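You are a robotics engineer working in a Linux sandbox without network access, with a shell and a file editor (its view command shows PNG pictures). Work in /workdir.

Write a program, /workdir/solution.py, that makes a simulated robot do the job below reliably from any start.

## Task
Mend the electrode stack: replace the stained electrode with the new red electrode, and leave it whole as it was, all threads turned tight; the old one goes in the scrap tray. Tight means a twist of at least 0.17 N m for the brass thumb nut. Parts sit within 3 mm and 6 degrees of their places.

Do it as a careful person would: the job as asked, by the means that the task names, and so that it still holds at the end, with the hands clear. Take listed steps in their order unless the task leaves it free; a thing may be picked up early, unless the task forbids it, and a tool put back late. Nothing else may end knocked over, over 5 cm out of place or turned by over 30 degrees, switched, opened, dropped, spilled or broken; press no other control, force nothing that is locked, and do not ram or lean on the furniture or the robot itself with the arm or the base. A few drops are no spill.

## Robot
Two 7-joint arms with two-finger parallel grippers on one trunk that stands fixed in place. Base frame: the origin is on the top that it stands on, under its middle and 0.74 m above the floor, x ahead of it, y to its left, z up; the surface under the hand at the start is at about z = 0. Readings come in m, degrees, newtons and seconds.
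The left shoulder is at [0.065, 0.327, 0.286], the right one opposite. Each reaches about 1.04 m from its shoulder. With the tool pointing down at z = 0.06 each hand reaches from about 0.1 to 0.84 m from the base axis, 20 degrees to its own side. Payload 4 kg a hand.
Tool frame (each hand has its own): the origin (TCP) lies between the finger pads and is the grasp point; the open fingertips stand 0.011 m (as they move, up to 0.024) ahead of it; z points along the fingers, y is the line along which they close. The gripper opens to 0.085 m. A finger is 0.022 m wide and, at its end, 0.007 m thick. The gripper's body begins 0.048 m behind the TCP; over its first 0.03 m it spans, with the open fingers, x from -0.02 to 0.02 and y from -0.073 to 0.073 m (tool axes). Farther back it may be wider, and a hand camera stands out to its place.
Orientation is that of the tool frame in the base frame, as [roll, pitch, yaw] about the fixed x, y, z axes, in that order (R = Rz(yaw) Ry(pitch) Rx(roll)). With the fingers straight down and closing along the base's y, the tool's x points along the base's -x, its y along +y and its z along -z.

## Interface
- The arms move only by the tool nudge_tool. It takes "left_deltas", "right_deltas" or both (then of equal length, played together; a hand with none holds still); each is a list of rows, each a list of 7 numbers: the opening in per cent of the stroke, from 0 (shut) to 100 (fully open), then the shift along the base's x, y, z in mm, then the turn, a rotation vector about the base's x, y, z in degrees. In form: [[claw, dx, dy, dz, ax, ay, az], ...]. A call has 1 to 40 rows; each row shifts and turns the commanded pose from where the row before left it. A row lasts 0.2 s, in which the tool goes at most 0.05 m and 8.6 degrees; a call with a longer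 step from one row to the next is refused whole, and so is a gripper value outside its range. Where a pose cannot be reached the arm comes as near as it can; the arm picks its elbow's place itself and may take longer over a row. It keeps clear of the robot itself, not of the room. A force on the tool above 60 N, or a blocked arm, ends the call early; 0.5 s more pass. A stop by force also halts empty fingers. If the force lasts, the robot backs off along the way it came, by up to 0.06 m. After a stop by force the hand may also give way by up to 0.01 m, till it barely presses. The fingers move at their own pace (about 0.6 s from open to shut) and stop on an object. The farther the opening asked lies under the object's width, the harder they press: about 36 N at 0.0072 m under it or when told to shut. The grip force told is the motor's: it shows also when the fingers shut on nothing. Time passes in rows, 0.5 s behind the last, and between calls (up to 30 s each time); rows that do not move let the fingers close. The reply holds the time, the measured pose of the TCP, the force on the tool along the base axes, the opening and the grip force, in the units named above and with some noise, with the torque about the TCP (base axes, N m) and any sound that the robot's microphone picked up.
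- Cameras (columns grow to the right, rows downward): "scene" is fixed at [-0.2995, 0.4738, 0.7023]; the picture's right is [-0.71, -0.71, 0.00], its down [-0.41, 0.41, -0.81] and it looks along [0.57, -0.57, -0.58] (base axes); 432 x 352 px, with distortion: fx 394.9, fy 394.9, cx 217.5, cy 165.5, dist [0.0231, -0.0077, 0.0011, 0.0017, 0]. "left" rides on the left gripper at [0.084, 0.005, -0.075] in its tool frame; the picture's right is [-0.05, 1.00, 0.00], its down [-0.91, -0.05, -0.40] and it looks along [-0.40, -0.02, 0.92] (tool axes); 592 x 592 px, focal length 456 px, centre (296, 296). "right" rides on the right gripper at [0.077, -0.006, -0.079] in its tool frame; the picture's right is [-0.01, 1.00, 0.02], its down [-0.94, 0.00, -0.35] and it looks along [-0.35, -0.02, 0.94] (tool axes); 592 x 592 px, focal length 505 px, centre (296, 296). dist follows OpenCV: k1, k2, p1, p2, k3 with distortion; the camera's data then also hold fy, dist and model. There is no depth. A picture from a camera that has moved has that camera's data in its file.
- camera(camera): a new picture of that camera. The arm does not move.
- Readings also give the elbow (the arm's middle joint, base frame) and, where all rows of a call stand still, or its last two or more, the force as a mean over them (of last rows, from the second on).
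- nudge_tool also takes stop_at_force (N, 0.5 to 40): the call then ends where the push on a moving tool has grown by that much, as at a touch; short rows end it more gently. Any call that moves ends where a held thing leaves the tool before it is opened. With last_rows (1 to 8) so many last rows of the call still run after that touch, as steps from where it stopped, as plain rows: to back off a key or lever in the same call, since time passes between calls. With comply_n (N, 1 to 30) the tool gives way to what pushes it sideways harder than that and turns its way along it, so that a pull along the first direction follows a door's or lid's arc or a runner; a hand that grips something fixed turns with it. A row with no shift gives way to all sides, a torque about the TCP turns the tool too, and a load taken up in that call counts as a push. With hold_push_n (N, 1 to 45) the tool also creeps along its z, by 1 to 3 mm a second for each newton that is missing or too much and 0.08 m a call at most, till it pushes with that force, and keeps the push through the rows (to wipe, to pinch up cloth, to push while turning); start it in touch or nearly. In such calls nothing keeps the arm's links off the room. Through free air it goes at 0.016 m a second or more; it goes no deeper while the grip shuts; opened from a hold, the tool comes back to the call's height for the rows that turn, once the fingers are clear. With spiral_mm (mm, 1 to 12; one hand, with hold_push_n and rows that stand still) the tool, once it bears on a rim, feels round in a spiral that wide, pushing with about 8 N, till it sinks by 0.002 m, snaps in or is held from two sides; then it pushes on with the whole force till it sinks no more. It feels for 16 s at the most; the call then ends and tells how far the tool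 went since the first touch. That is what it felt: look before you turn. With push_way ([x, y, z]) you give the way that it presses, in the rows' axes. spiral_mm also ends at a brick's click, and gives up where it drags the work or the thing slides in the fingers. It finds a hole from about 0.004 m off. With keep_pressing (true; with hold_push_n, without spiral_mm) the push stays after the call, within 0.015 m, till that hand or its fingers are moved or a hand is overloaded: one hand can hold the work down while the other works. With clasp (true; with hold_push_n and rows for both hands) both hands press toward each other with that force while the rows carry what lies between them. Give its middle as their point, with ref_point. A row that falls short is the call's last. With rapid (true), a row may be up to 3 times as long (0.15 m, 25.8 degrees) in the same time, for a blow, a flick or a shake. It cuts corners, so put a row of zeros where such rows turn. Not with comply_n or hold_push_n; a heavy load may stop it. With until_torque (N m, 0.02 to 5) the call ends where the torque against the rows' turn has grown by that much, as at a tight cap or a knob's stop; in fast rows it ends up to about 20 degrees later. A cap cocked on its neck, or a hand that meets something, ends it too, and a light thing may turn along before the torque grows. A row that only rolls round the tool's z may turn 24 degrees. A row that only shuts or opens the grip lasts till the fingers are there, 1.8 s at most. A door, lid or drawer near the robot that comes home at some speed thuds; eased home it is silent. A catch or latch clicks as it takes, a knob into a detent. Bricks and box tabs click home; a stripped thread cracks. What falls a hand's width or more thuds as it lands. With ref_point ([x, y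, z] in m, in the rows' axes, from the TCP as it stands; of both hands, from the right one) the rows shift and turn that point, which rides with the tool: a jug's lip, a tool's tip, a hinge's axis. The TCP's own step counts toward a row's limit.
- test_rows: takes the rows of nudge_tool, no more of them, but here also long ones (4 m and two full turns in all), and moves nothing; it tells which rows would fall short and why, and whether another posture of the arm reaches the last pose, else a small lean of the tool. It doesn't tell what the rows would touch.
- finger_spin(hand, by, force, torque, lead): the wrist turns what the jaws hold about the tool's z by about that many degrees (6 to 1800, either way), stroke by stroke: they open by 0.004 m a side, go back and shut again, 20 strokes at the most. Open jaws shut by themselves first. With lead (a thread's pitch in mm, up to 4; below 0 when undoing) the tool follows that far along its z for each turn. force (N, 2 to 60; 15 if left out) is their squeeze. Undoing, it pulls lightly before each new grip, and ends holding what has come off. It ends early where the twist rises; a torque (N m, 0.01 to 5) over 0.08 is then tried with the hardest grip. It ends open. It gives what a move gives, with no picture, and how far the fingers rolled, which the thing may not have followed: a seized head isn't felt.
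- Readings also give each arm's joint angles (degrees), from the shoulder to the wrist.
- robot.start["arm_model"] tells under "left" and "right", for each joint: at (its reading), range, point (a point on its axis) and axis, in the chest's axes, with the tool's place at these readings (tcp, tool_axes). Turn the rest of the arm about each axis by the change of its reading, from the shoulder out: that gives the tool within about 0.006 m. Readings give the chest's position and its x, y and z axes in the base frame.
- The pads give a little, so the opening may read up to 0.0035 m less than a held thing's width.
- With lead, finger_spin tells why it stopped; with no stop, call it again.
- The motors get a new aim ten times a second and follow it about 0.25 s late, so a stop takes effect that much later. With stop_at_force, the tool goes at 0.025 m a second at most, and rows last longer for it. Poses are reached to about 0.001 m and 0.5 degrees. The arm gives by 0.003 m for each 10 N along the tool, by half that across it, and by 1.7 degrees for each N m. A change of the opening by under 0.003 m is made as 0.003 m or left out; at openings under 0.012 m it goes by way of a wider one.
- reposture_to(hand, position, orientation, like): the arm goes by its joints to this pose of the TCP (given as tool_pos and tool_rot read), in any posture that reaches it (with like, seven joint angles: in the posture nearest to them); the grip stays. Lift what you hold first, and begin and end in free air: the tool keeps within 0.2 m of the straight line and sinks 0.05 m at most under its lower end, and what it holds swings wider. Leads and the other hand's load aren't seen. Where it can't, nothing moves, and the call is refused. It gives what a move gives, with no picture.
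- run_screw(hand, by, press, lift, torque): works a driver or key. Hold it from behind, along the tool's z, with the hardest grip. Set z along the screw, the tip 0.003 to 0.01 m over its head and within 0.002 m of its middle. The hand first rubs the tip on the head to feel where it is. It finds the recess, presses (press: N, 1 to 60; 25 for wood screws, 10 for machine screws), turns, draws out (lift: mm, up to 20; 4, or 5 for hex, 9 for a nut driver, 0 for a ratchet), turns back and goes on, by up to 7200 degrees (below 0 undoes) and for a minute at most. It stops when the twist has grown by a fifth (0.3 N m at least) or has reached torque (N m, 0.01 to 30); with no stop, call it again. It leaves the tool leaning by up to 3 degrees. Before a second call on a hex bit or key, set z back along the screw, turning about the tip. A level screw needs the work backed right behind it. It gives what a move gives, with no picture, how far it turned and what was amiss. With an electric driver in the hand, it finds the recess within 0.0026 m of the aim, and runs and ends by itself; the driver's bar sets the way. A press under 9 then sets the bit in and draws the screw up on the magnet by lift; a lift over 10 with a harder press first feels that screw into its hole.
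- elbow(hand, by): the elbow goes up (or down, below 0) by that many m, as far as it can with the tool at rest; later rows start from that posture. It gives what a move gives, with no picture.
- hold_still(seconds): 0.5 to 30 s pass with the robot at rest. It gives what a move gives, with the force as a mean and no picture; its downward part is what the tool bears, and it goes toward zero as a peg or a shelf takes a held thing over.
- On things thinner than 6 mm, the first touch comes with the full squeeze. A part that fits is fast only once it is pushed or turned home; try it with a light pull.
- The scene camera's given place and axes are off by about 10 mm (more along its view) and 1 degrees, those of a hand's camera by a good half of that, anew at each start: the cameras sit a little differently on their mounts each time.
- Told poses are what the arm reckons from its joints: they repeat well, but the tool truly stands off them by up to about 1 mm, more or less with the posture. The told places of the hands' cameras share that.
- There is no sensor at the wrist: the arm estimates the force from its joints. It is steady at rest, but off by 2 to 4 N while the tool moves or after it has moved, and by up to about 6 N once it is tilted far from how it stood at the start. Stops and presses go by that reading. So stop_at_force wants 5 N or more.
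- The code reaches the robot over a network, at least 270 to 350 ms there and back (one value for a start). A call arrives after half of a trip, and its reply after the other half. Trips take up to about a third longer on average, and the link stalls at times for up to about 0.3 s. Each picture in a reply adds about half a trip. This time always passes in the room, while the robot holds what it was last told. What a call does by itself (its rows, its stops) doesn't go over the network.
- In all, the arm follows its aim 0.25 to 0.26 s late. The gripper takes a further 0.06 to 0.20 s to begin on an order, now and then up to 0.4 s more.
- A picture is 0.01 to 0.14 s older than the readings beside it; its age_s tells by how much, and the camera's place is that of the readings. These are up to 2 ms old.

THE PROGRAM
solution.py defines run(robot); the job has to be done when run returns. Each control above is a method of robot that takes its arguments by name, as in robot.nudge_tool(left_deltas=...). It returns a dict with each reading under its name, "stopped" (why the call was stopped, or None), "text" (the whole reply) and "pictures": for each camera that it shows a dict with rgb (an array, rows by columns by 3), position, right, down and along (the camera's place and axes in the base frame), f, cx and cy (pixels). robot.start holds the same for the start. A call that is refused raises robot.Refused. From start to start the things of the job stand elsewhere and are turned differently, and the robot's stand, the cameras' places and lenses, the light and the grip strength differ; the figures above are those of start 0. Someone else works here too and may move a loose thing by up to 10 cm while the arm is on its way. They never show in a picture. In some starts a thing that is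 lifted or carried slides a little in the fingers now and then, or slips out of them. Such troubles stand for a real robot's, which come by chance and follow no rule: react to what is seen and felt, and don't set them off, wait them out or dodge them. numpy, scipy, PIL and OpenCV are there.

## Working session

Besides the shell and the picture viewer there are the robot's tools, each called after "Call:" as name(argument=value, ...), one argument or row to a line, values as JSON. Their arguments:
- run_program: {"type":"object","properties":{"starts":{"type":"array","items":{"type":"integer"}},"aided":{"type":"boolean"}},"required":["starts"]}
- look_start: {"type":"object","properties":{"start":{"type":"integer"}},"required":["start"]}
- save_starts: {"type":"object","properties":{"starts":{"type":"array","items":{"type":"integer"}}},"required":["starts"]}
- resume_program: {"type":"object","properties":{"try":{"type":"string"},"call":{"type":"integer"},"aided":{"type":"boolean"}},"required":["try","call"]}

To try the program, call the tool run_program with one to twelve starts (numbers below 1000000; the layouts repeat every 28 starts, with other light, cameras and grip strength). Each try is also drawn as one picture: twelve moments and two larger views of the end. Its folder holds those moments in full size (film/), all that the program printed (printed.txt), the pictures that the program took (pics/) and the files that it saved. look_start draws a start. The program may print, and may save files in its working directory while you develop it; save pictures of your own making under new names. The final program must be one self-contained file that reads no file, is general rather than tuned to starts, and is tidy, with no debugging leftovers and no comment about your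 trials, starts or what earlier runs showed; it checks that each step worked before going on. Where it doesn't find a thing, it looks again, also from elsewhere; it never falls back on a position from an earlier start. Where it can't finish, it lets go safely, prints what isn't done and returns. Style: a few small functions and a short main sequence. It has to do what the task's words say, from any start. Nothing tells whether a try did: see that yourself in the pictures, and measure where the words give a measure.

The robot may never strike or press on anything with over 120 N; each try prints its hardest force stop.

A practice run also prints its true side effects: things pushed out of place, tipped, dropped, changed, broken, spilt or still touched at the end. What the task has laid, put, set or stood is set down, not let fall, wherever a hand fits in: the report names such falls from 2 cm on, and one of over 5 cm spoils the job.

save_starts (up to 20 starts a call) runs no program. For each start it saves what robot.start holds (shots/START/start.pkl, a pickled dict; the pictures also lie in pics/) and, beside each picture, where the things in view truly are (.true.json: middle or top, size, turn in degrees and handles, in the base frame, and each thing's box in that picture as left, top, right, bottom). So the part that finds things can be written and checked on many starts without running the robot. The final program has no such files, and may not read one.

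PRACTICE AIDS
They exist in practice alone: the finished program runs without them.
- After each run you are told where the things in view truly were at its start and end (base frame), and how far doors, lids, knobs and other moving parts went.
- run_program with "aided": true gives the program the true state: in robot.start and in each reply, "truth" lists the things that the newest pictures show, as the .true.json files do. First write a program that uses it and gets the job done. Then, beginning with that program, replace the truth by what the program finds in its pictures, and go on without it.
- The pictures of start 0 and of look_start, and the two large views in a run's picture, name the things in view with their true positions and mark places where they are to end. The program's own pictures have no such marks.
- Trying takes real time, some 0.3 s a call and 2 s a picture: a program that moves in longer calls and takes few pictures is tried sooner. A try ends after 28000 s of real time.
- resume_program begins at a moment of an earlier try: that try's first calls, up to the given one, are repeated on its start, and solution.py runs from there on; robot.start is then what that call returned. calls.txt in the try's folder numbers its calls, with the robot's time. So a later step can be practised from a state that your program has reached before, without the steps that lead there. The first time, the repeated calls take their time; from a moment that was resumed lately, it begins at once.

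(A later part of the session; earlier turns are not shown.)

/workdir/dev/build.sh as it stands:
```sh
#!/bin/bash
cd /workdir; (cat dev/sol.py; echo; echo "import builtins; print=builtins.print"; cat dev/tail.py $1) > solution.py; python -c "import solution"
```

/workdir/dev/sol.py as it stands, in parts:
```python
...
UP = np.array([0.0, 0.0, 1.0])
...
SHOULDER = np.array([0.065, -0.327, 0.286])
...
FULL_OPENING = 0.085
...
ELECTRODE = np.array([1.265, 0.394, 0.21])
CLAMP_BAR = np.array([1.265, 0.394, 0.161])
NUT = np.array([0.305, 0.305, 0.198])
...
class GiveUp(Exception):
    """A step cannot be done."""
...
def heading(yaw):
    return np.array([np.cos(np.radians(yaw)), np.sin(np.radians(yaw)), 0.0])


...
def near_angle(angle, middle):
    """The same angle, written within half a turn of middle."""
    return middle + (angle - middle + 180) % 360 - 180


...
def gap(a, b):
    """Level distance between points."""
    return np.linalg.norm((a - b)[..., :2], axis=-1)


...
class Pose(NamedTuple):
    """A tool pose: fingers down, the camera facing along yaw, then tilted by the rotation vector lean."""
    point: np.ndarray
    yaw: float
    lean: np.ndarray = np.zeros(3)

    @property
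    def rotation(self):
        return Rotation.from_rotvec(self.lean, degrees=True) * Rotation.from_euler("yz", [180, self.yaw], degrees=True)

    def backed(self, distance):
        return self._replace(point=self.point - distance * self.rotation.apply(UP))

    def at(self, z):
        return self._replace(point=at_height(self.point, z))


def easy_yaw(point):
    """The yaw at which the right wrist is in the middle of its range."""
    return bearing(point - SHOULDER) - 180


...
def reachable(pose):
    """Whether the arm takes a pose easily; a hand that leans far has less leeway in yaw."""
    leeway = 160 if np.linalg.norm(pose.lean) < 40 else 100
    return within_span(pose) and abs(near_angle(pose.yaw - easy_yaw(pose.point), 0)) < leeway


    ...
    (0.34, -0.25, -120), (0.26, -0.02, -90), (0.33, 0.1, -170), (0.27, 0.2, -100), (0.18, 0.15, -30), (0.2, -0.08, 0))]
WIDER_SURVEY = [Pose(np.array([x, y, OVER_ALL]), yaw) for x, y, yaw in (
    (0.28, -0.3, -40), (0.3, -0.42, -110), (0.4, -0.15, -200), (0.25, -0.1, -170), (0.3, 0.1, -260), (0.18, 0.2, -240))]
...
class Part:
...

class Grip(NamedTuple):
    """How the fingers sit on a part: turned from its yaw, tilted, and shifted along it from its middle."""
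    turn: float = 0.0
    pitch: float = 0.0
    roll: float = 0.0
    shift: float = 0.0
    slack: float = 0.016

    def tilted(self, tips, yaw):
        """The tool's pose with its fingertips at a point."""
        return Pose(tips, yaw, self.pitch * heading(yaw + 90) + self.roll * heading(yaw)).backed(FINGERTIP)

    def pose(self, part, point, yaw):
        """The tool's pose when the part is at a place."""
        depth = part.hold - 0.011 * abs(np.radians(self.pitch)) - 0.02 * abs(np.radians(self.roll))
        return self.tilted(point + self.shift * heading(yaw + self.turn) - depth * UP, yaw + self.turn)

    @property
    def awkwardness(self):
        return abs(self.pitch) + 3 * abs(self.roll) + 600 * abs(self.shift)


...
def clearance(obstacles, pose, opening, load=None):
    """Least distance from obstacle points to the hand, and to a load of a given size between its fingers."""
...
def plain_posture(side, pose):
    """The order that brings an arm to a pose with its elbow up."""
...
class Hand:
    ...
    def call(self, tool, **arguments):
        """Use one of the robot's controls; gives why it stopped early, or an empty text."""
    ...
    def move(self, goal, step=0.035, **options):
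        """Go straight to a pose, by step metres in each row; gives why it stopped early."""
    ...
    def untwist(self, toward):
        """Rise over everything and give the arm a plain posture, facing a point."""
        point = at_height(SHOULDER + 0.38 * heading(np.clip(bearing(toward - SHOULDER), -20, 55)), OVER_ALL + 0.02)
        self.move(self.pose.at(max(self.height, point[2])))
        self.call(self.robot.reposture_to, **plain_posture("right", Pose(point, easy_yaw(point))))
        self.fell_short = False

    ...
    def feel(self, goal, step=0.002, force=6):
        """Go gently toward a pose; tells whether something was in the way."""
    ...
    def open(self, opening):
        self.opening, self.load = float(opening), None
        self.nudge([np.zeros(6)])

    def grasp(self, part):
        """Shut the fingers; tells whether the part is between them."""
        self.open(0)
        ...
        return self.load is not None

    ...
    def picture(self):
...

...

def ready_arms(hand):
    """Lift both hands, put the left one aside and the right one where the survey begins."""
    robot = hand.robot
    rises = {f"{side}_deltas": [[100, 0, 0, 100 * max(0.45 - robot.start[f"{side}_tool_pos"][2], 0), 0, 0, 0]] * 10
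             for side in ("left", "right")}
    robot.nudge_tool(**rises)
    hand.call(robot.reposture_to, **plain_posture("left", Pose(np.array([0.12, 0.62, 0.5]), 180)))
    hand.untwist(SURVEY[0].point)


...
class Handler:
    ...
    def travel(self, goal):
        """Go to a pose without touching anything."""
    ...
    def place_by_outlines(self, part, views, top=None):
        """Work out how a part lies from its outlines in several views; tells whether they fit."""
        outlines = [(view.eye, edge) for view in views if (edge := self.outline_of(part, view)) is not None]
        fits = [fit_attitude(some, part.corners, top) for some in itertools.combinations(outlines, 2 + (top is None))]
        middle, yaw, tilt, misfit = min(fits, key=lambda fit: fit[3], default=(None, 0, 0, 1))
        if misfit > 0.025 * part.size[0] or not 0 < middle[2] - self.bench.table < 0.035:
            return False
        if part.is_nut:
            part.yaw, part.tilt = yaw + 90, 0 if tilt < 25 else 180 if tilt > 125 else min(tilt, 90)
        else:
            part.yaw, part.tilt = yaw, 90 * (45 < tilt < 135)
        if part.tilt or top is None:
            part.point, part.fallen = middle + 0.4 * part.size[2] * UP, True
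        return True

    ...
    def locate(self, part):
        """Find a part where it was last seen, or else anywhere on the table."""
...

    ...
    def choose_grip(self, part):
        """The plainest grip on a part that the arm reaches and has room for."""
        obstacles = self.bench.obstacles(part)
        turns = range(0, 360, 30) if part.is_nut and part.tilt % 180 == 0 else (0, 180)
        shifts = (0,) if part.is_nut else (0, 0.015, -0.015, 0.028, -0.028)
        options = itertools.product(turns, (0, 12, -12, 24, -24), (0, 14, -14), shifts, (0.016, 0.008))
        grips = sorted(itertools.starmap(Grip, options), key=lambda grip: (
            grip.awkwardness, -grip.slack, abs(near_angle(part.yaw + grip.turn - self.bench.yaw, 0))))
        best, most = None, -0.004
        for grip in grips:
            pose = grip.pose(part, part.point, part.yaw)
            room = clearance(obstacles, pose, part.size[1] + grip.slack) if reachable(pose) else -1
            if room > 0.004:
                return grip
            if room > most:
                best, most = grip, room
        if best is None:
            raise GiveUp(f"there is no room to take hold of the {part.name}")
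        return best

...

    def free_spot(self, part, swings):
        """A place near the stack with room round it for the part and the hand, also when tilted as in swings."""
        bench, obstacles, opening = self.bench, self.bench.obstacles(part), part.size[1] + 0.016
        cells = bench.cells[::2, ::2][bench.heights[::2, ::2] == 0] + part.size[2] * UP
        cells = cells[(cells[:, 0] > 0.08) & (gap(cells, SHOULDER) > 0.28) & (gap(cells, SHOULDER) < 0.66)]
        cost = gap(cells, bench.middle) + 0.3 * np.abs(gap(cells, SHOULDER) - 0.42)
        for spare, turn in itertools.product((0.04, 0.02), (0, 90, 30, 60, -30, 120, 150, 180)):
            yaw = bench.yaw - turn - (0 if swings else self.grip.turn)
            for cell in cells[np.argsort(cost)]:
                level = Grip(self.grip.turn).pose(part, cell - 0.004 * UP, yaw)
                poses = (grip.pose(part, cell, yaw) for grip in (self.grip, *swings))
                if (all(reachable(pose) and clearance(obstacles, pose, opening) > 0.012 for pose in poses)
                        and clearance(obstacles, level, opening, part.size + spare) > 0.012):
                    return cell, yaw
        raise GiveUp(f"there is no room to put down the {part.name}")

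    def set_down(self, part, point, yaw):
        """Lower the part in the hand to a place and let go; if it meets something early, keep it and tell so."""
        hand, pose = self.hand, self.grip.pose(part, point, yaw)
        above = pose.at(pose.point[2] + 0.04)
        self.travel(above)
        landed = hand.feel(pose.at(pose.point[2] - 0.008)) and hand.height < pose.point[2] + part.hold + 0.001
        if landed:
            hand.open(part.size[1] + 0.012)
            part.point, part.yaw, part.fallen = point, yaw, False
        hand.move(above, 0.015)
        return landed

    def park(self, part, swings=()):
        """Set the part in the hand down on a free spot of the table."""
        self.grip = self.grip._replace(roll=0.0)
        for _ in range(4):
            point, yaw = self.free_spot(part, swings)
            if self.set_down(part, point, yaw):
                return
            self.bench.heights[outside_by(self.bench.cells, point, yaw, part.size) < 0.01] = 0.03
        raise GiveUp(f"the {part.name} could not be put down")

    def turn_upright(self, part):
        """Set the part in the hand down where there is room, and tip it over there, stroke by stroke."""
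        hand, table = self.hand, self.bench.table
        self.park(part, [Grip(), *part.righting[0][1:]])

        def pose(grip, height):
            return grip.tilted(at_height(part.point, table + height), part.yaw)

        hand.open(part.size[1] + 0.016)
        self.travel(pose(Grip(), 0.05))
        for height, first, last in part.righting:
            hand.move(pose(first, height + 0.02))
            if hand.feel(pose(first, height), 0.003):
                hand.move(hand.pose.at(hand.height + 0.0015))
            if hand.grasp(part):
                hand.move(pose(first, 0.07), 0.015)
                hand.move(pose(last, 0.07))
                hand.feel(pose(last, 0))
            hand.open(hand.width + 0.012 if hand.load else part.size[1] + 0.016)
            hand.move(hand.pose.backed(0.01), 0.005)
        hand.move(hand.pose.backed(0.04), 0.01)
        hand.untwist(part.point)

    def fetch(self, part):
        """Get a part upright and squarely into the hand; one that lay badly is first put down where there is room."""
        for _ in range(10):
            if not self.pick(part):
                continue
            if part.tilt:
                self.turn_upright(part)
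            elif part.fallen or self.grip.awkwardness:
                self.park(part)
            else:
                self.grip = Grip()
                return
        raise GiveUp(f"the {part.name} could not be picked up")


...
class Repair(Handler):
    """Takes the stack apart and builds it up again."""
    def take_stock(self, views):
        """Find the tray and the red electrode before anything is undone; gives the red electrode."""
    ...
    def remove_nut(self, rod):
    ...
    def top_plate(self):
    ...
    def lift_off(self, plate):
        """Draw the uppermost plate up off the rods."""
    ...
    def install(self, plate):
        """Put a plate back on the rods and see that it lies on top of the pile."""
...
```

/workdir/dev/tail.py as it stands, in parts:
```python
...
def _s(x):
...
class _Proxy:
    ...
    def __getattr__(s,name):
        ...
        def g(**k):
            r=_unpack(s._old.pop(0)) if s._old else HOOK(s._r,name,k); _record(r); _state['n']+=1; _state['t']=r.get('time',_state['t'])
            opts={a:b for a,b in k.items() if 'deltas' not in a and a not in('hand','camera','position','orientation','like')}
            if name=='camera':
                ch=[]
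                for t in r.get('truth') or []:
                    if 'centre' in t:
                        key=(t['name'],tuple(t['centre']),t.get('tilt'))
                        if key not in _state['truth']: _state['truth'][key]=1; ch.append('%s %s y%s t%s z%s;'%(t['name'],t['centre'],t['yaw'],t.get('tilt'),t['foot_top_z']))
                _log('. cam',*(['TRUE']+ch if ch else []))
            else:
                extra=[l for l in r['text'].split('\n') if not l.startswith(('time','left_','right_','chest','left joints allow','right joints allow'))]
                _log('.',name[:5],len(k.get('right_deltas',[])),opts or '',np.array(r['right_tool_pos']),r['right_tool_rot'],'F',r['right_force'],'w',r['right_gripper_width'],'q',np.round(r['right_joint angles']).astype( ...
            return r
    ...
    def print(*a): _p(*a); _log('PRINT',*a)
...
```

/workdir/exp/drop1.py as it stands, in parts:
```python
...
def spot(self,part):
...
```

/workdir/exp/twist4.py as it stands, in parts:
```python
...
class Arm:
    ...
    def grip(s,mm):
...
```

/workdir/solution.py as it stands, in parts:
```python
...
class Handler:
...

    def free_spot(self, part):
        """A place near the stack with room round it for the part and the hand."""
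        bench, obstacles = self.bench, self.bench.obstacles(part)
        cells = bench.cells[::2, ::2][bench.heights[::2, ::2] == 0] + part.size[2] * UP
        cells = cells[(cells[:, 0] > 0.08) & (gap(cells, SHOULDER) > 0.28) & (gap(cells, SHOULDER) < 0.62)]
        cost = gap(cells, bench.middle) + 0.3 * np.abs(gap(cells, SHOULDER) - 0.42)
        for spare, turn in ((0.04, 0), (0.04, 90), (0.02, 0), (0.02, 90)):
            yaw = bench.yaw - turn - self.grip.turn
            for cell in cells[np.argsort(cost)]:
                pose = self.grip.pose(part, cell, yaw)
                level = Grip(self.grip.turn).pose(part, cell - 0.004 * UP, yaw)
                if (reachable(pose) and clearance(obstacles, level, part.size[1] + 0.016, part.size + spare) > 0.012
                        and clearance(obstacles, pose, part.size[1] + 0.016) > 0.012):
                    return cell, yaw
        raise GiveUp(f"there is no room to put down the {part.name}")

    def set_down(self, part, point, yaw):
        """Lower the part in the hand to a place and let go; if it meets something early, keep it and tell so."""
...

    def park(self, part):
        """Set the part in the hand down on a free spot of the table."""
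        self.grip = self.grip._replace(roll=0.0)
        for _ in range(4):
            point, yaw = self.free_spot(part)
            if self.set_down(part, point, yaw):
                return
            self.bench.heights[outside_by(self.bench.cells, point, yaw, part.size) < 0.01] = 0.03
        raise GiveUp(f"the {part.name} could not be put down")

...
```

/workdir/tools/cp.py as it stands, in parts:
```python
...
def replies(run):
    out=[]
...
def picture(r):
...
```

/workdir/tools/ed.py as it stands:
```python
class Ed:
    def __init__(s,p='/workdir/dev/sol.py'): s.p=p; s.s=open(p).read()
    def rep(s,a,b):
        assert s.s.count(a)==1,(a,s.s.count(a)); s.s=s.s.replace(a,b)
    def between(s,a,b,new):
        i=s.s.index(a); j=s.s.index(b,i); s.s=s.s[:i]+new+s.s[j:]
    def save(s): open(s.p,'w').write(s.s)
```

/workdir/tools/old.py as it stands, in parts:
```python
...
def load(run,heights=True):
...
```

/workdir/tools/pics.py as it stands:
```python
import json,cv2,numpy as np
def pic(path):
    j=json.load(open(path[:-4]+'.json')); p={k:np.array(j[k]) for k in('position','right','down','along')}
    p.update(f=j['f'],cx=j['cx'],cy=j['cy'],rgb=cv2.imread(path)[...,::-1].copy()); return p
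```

```bash
cd /workdir
python - <<'E'
import sys; sys.path.insert(0,'tools'); from ed import Ed
e=Ed()
e.between('''
    @property
    def righting(self):''','class Grip(','\n\n')
e.between("    def free_spot(self, part, swings):","    def set_down(self",'''    def free_spot(self, part):
        """A place near the stack with room round it for the part and the hand."""
        bench, obstacles, opening = self.bench, self.bench.obstacles(part), part.size[1] + 0.016
        cells = bench.cells[::2, ::2][bench.heights[::2, ::2] == 0] + part.size[2] * UP
        cells = cells[(cells[:, 0] > 0.08) & (gap(cells, SHOULDER) > 0.28) & (gap(cells, SHOULDER) < 0.62)]
        cost = gap(cells, bench.middle) + 0.3 * np.abs(gap(cells, SHOULDER) - 0.42)
        for spare, turn in itertools.product((0.04, 0.02), (0, 90, 30, 60, -30, 120, 150, 180)):
            yaw = bench.yaw - turn - self.grip.turn
            for cell in cells[np.argsort(cost)]:
                pose = self.grip.pose(part, cell, yaw)
                if reachable(pose) and clearance(obstacles, pose, opening) > 0.012:
                    level = Grip(self.grip.turn).pose(part, cell - 0.004 * UP, yaw)
                    if clearance(obstacles, level, opening, part.size + spare) > 0.012:
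                        return cell, yaw
        raise GiveUp(f"there is no room to put down the {part.name}")

''')
e.rep("def park(self, part, swings=()):","def park(self, part):")
e.rep("self.free_spot(part, swings)","self.free_spot(part)")
e.rep("landed = hand.feel(pose.at(pose.point[2] - 0.008))","landed = hand.feel(pose.at(pose.point[2] - 0.012))")
e.between("    def turn_upright(self, part):","    def fetch(",'''    def tip_nut(self, nut):
        """Set the nut in the hand down with the hand leaning far over, which tips it on by a step."""
        self.grip = Grip(pitch=55)
        self.park(nut)
        self.hand.untwist(nut.point)

    def roll_plate(self, plate):
        """Pass the plate in the hand to the left hand, which rolls it over and gives it back."""
        hand, left, width = self.hand, LeftHand(self.hand), self.hand.width
        offer = Grip().pose(plate, HANDOVER.point + plate.size[2] / 2 * UP, HANDOVER.yaw)
        take = Grip(pitch=90).tilted(HANDOVER.point, HANDOVER.yaw).backed(0.025 - self.grip.shift * 0)
        hand.untwist(SHOULDER + heading(0))
        left.go(take.backed(0.08))
        self.travel(offer)
        left.nudge(FULL_OPENING, ahead=0.08)
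        left.nudge(0)
        hand.open(plate.size[1] + 0.02)
        hand.move(offer.backed(0.08), 0.02)
        left.nudge(0, roll=plate.tilt)
        hand.move(offer, 0.02)
        hand.grasp(plate)
        left.nudge(FULL_OPENING)
        left.nudge(FULL_OPENING, ahead=-0.08)
        hand.untwist(SHOULDER + heading(0))
        left.go(LEFT_REST)
        self.grip = Grip()
        self.park(plate)

''')
e.rep('''            if part.tilt:
                self.turn_upright(part)
''','''            if part.tilt and part.is_nut:
                self.tip_nut(part)
            elif part.tilt and not self.grip.awkwardness:
                self.roll_plate(part)
''')
e.rep("part.point, part.fallen = middle + 0.4 * part.size[2] * UP, True","part.point, part.fallen = middle + (0.2 if part.is_nut else 0.5) * part.size[2] * UP, True")
e.rep('''        grips = sorted(itertools.starmap(Grip, options), key=lambda grip: (
            grip.awkwardness, -grip.slack, abs(near_angle(part.yaw + grip.turn - self.bench.yaw, 0))))
''','''        grips = sorted(itertools.starmap(Grip, options), key=lambda grip: (
            grip.awkwardness, -grip.slack, abs(near_angle(part.yaw + grip.turn - self.bench.yaw, 0))))
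        if part.is_nut and part.tilt:
            grips.sort(key=lambda grip: abs(grip.pitch + 24) if part.tilt == 180 else abs(grip.pitch + 12) + grip.turn)
''')
e.rep('''WIDER_SURVEY = [''','''LEFT_REST = Pose(np.array([0.12, 0.62, 0.5]), 180)
HANDOVER = Pose(np.array([0.42, 0.0, 0.44]), 105)
WIDER_SURVEY = [''')
e.rep('''def ready_arms(hand):''','''class LeftHand:
    """The left hand, which keeps out of the way except to turn a plate over."""

    def __init__(self, hand):
        self.hand = hand

    def go(self, pose):
        self.hand.call(self.hand.robot.reposture_to, **plain_posture("left", pose))

    def nudge(self, opening, ahead=0.0, roll=0.0):
        """Set the opening, go along the fingers, or roll about them toward the middle of the wrist's range."""
        reply = self.hand.reply
        axis = Rotation.from_euler("xyz", reply["left_tool_rot"], degrees=True).apply(UP)
        count = int(max(abs(ahead) / 0.01, roll / 8)) + 1
        step = np.concatenate([1000 * ahead * axis, np.copysign(roll, -reply["left_joint angles"][6]) * axis]) / count
        self.hand.call(self.hand.robot.nudge_tool, left_deltas=[[100 * opening / FULL_OPENING, *step.tolist()]] * count)


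def ready_arms(hand):''')
e.save()
t=Ed('dev/tail.py')
t.rep("*[e[:200] for e in extra])","*[e[:200] for e in extra],*(['LEFT',r['left_tool_pos'],r['left_tool_rot'],r['left_force'],r['left_gripper_width'],np.round(r['left_joint angles']).astype(int),r['left_elbow']] if 'left_deltas' in k or k.get('hand')=='left' else []))")
t.save()
E
cat > /tmp/d.py <<'E'
import sys,pickle,time; sys.path.insert(0,'/workdir/tools')
from old import *
B=pickle.load(open('out/benches.pkl','rb'))
for run,b in list(B.items()):
    b.parts=[b.tray]+b.parked[:1]; r=Repair(None,b)
    part=Part('p','brass',NUT*b.unit); r.grip=Grip(pitch=55); t0=time.time()
    try: c,y=r.free_spot(part); print('(%.2f %.2f %d)%.0fs'%(c[0],c[1],near_angle(y-easy_yaw(c),0),time.time()-t0),end=' ')
    except GiveUp: print(run,'none',end=' ')
r=pickle.load(open('runs/032_start53/replies.pkl','rb')); print(); print(r['arm_model']['right']['range'],r['arm_model']['left']['range'])
E
python /tmp/d.py
```

```text
(0.23 0.16 10)0s (0.24 0.13 18)0s (0.37 -0.41 49)0s (0.18 0.24 6)0s (0.24 0.16 5)0s (0.26 0.15 -73)0s (0.21 0.13 22)0s (0.20 0.13 23)0s (0.13 0.15 22)0s (0.24 0.13 -74)0s (0.37 -0.41 49)0s (0.21 0.13 23)0s (0.16 0.16 18)0s (0.34 0.23 28)0s (0.18 0.16 20)0s (0.42 -0.01 37)0s (0.20 0.13 21)0s (0.24 0.16 10)0s (0.20 0.16 -79)0s (0.24 0.15 12)0s (0.16 0.13 23)0s (0.21 0.16 9)0s (0.42 -0.01 37)0s (0.20 0.15 20)0s (0.23 0.16 10)0s (0.23 0.16 11)0s (0.44 -0.14 77)0s (0.15 0.15 22)0s (0.16 0.13 23)0s (0.39 0.00 42)0s (0.20 0.15 20)0s 
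[[-175.0, 175.0], [-126.0, 126.0], [-175.0, 175.0], [2.0, 145.0], [-175.0, 175.0], [-117.0, 117.0], [-175.0, 175.0]] [[-175.0, 175.0], [-126.0, 126.0], [-175.0, 175.0], [2.0, 145.0], [-175.0, 175.0], [-117.0, 117.0], [-175.0, 175.0]]
```

```bash
cd /workdir && head -3 runs/034_start53/calls.txt | cut -c1-150; grep -n "" runs/034_start53/calls.txt | sed -n '194,197p' | cut -c1-120; wc -l runs/034_start53/calls.txt
cat > exp/drop3.py <<'E'

REPLAY=('034_start53',195)
def skip_to(hand,n):
    while _state['n']<n:
        if hand.robot._old[0]['pictures']: hand.picture()
        else: hand.reply=hand.robot.hold_still()
def mend(repair,views,to_do):
    red=repair.take_stock(views)
    nuts=[repair.remove_nut(rod) for rod in repair.bench.rods]
    hand=repair.hand; b=repair.bench
    skip_to(hand,195); hand.opening=.045
    bar=Part("clamp bar","grey",CLAMP_BAR*b.unit,b.middle,fallen=True); blue=Part("blue electrode","blue",ELECTRODE*b.unit,b.middle,fallen=True)
    b.pile_top-=bar.size[2]+blue.size[2]; b.parts+=[bar,blue]
    repair.locate(bar); print(bar.point,bar.yaw)
    repair.install(blue)
    repair.install(bar)
E
dev/build.sh exp/drop3.py
```

```text
1 2.7 s nudge_tool
2 7.3 s reposture_to
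3 8.3 s nudge_tool
194:194 701.3 s nudge_tool
195:195 701.8 s camera
196:196 704.3 s nudge_tool
197:197 705.5 s nudge_tool
223 runs/034_start53/calls.txt
```

Call:
resume_program(
  try="runs/034_start53",
  call=195,
  aided=true,
)

```text
start 53: the program ran to its end; ended at 802 s after 55 calls; force stops 0; side effects: ion li was dropped, not set down; picture: runs/035_start53/film.png
truly, at the start (base frame, m): white electrode middle [0.292, 0.041, 0.019], turned -79.0 degrees; green electrode middle [0.292, 0.041, 0.035], turned -79.0 degrees; red electrode middle [0.293, 0.179, 0.005], turned -173.0 degrees; yellow electrode middle [0.292, 0.041, 0.065], turned -79.0 degrees; purple electrode middle [0.292, 0.041, 0.08], turned -79.0 degrees; blue electrode middle [0.292, 0.041, 0.095], turned -79.0 degrees; clamp bar middle [0.292, 0.041, 0.109], turned -79.0 degrees; brass thumb nut middle [0.285, 0.076, 0.121], turned -79.0 degrees; brass thumb nut middle [0.299, 0.006, 0.122], turned 105.0 degrees; stained electrode middle [0.292, 0.041, 0.05], turned -79.0 degrees; scrap tray inside top [0.235, -0.174, 0.001], turned -109.0 degrees; leaflet middle [0.499, 0.199, 0.13], turned -66.0 degrees; scrap tray middle [0.235, -0.174, 0.009], turned -109.0 degrees; spares case middle [0.559, -0.356, 0.022], turned -95.0 degrees; service case middle [0.311, 0.559, 0.034], turned -83.0 degrees
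truly, at the end (base frame, m): white electrode middle [0.292, 0.041, 0.019], turned -79.0 degrees; green electrode middle [0.292, 0.041, 0.035], turned -79.0 degrees; red electrode middle [0.293, 0.179, 0.005], turned -173.0 degrees; yellow electrode middle [0.292, 0.041, 0.065], turned -79.0 degrees; purple electrode middle [0.292, 0.041, 0.08], turned -79.0 degrees; blue electrode middle [0.292, 0.041, 0.095], turned -79.0 degrees; clamp bar middle [0.408, 0.124, 0.003], turned -62.0 degrees; brass thumb nut middle [0.196, 0.021, 0.005], turned -100.0 degrees; brass thumb nut middle [0.18, 0.084, 0.005], turned -93.0 degrees; stained electrode middle [0.292, 0.041, 0.05], turned -79.0 degrees; scrap tray inside top [0.235, -0.174, 0.001], turned -109.0 degrees; leaflet middle [0.499, 0.199, 0.13], turned -66.0 degrees
[0.4067 0.1243 0.0085] -62.1074294826742
Stopped: the blue electrode was not found. Not done: stained electrode to the scrap tray; stack rebuilt with the red electrode; both nuts tight.
calls 250 sim 802.2 cpu 5
```

```bash
cd /workdir && python tools/lg.py 035_start53 196 250 | cut -c1-120 | tr '\n' '|'; python tools/cp.py 035_start53 out/m.png 4 300 204-236
```

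```text
200 < holes_of None|203 < holes_of None|205 < holes_of None|207 < pin_down True <clamp bar [0.4067 0.1243 0.0085] -62.1 fallen>|207 PRINT [0.4067 0.1243 0.0085] -62.1074294826742|207 > install <blue electrode [0.2916 0.0409 0.1278] 0.0 fallen>|207 > pick <blue electrode [0.2916 0.0409 0.1278] 0.0 fallen>|209 < holes_of None|211 < holes_of None|213 < holes_of None|215 < holes_of None|217 < holes_of None|219 < holes_of None|221 < holes_of None|223 < holes_of None|223 < place_by_outlines False|223 < pin_down False <blue electrode [0.2916 0.0409 0.1278] 0.0 fallen>|226 < holes_of None|228 < holes_of None|230 < holes_of None|232 < holes_of None|234 < holes_of None|236 < holes_of None|238 < holes_of None|240 < holes_of None|242 < holes_of None|244 < holes_of None|246 < holes_of None|248 < holes_of None|248 ! locate GiveUp('the blue electrode was not found')|248 ! pick GiveUp('the blue electrode was not found')|248 ! fetch GiveUp('the blue electrode was not found')|248 ! install GiveUp('the blue electrode was not found')|248 PRINT Stopped: the blue electrode was not found. Not done: stained electrode to the scrap tray; stack rebuilt with t|248 > stand_clear|250 PRINT calls 250 sim 802.2 cpu 5|
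```

View /workdir/out/m.png

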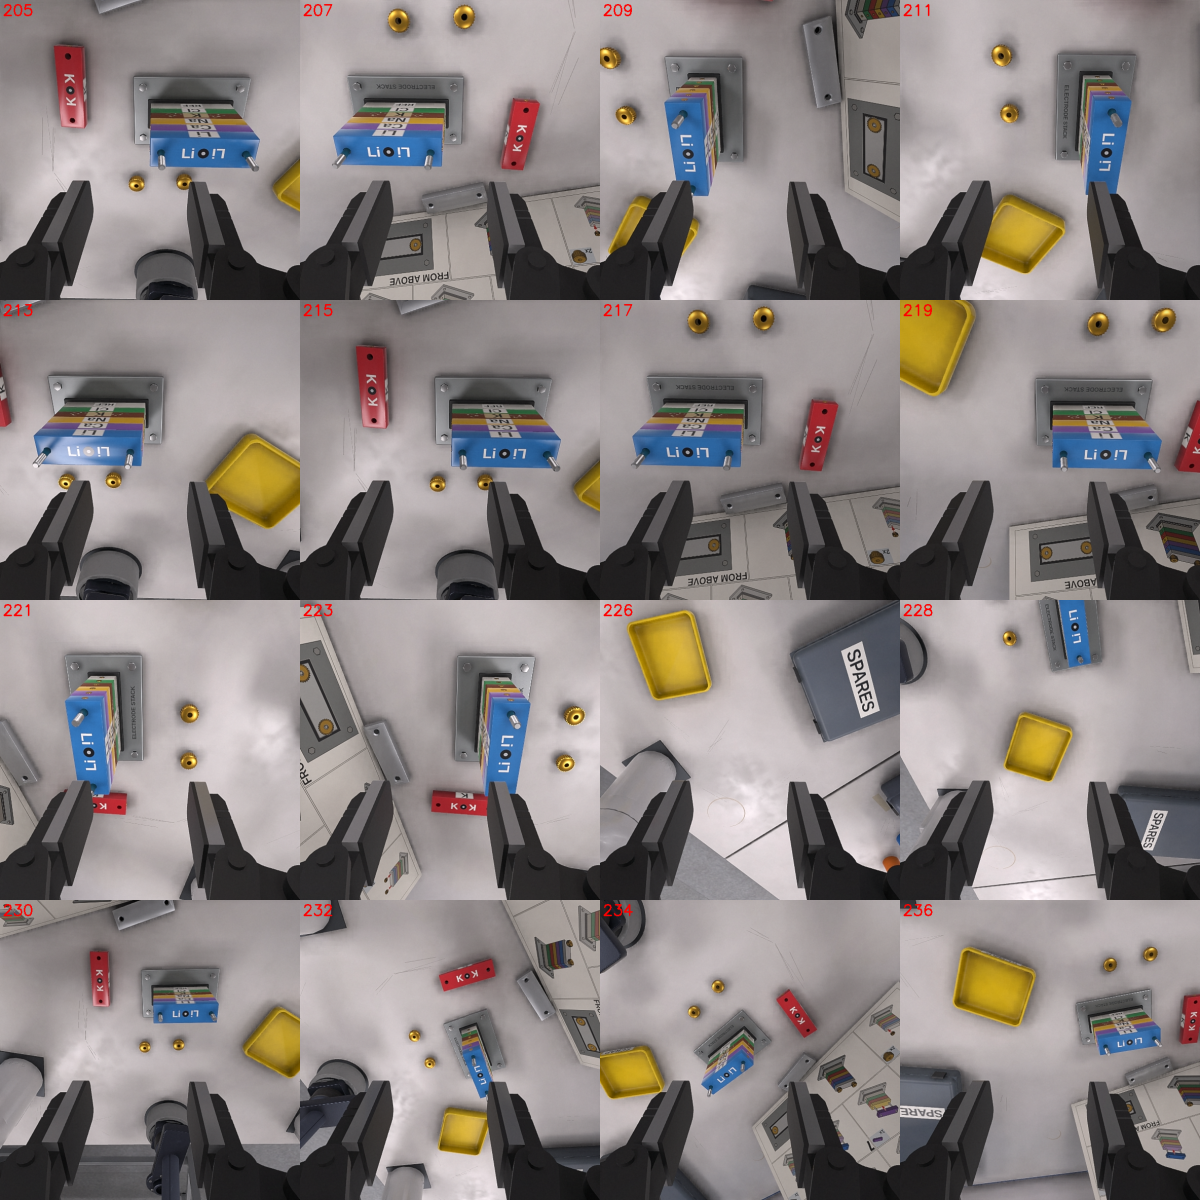

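```bash
cd /workdir && cat > exp/common.py <<'E'

def skip_to(hand,n):
    while _state['n']<n:
        if hand.robot._old[0]['pictures']: hand.picture()
        else: hand.reply=hand.robot.hold_still()
def let_fall(repair,part,point=None,yaw=None,lean=np.zeros(3)):
    hand=repair.hand
    if point is not None: repair.travel(Pose(np.array(point),hand.pose.yaw if yaw is None else yaw,np.array(lean,float)))
    hand.open(0.05); part.point,part.fallen=hand.pose.point,True
E
cat > exp/drop3.py <<'E'
REPLAY=('034_start53',195)
def mend(repair,views,to_do):
    red=repair.take_stock(views)
    nuts=[repair.remove_nut(rod) for rod in repair.bench.rods]
    hand=repair.hand; b=repair.bench
    skip_to(hand,195); hand.opening=.045
    bar=Part("clamp bar","grey",CLAMP_BAR*b.unit,np.array([0.4067,0.1243,0.0085]),-62.1,fallen=True)
    b.pile_top-=bar.size[2]; b.parts+=[bar]
    blue=repair.top_plate(); repair.lift_off(blue)
    let_fall(repair,blue,hand.pose.point+[0.005,0,0.01])
    repair.locate(blue); print(_state['n'],_s(blue))
    repair.install(blue)
    repair.install(bar)
E
dev/build.sh "exp/common.py exp/drop3.py"
```

```text
(no output)
```

Call:
resume_program(
  try="runs/034_start53",
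  call=195,
  aided=true,
)

```text
start 53: the program ran to its end; ended at 840 s after 81 calls; force stops 0; side effects: none; picture: runs/036_start53/film.png
truly, at the start (base frame, m): white electrode middle [0.292, 0.041, 0.019], turned -79.0 degrees; green electrode middle [0.292, 0.041, 0.035], turned -79.0 degrees; red electrode middle [0.293, 0.179, 0.005], turned -173.0 degrees; yellow electrode middle [0.292, 0.041, 0.065], turned -79.0 degrees; purple electrode middle [0.292, 0.041, 0.08], turned -79.0 degrees; blue electrode middle [0.292, 0.041, 0.095], turned -79.0 degrees; clamp bar middle [0.292, 0.041, 0.109], turned -79.0 degrees; brass thumb nut middle [0.285, 0.076, 0.121], turned -79.0 degrees; brass thumb nut middle [0.299, 0.006, 0.122], turned 105.0 degrees; stained electrode middle [0.292, 0.041, 0.05], turned -79.0 degrees; scrap tray inside top [0.235, -0.174, 0.001], turned -109.0 degrees; leaflet middle [0.499, 0.199, 0.13], turned -66.0 degrees; scrap tray middle [0.235, -0.174, 0.009], turned -109.0 degrees; spares case middle [0.559, -0.356, 0.022], turned -95.0 degrees; service case middle [0.311, 0.559, 0.034], turned -83.0 degrees
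truly, at the end (base frame, m): 
223 <blue electrode [0.4161 0.054  0.0202] 80.1 fallen>
Stopped: there is no room to take hold of the clamp bar. Not done: stained electrode to the scrap tray; stack rebuilt with the red electrode; both nuts tight.
calls 276 sim 839.8 cpu 4
```

```bash
cd /workdir && python tools/lg.py 036_start53 208 276 | grep -v "holes_of None" | cut -c1-150 | head -32; python tools/cp.py 036_start53 out/m.png 4 300 219-236 268-276
```

```text
223 < pin_down True <blue electrode [0.4161 0.054 0.0202] 80.1 fallen>
223 PRINT 223 <blue electrode [0.4161 0.054 0.0202] 80.1 fallen>
223 > install <blue electrode [0.4161 0.054 0.0202] 80.1 fallen>
223 > pick <blue electrode [0.4161 0.054 0.0202] 80.1 fallen>
229 < pin_down True <blue electrode [0.4164 0.0532 0.0191] 80.3 fallen>
229 < choose_grip G(180 12 0 0.015 0.016)
235 < free_spot [[0.404 -0.012 0.0119] -258.2957]
238 . nudge 27 {f6} [0.4081 -0.0317 0.0322] [-179.9 -11.7 101.9] F [1.0 -1.7 1.7] w 0.0284 q7=40 e0.57 TOUCH r20
239 . nudge 20 {f6} [0.4083 -0.0315 0.0322] [-180.0 -11.7 101.9] F [1.0 -1.6 1.4] w 0.0284 q7=40 e0.57 TOUCH r4
241 > pick <blue electrode [0.404 -0.012 0.0119] -258.3>
246 < pin_down True <blue electrode [0.4044 -0.0126 0.0134] 102.6>
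246 < choose_grip G(180 0 0 0 0.016)
252 < still_there True
254 < still_there True
256 > thread_on <blue electrode [0.4044 -0.0126 0.0134] 102.6> [0.2916 0.0409 0.1278] 0.1025
264 . nudge 8 {f6} [0.2919 0.0411 0.1133] [-179.9 0.0 101.7] F [-0.1 0.1 1.7] w 0.0284 q7=16 e0.62 TOUCH r8
265 . nudge 4 {f6} [0.2919 0.0411 0.1133] [-179.9 0.0 101.7] F [0.0 0.3 1.5] w 0.0284 q7=16 e0.62 TOUCH r4
265 < thread_on True
269 < top_colour blue
269 > install <clamp bar [0.4067 0.1243 0.0085] -62.1 fallen>
269 > pick <clamp bar [0.4067 0.1243 0.0085] -62.1 fallen>
274 < pin_down True <clamp bar [0.4075 0.1233 0.0073] -61.8 fallen>
274 ! choose_grip GiveUp('there is no room to take hold of the clamp bar')
274 ! pick GiveUp('there is no room to take hold of the clamp bar')
274 ! fetch GiveUp('there is no room to take hold of the clamp bar')
274 ! install GiveUp('there is no room to take hold of the clamp bar')
274 PRINT Stopped: there is no room to take hold of the clamp bar. Not done: stained electrode to the scrap tray; stack rebuilt with the red electrode
274 > stand_clear
276 PRINT calls 276 sim 839.8 cpu 4
```

View /workdir/out/m.png

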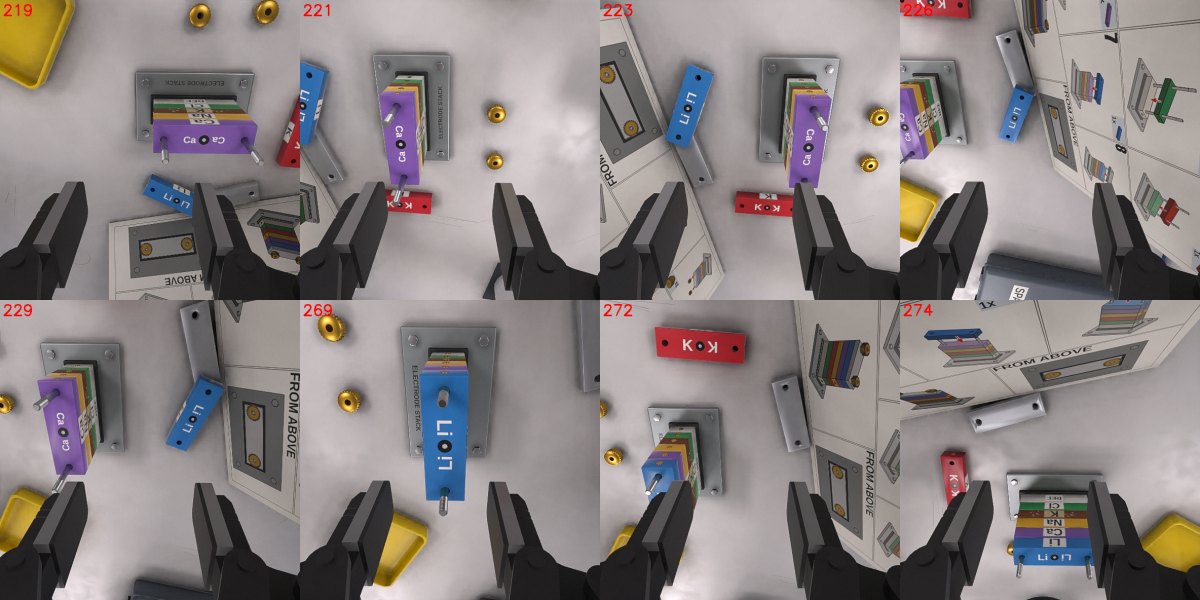

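```bash
cd /workdir && wc -l dev/*.py && ls dev exp tools
```

```text
  1334 dev/sol.py
  1137 dev/sol_v1.py
  1178 dev/sol_v2.py
    76 dev/tail.py
   176 dev/vis.py
  3901 total
dev:
build.sh
sol.py
sol_v1.py
sol_v2.py
tail.py
vis.py

exp:
base.py
collect.py
common.py
drop1.py
drop2.py
drop3.py
slide.py
twist.py
twist2.py
twist3.py
twist4.py

tools:
cp.py
ed.py
geo.py
lg.py
mont.py
offline.py
old.py
pics.py
pr.sh
red.py
sum.py
truth.py
```

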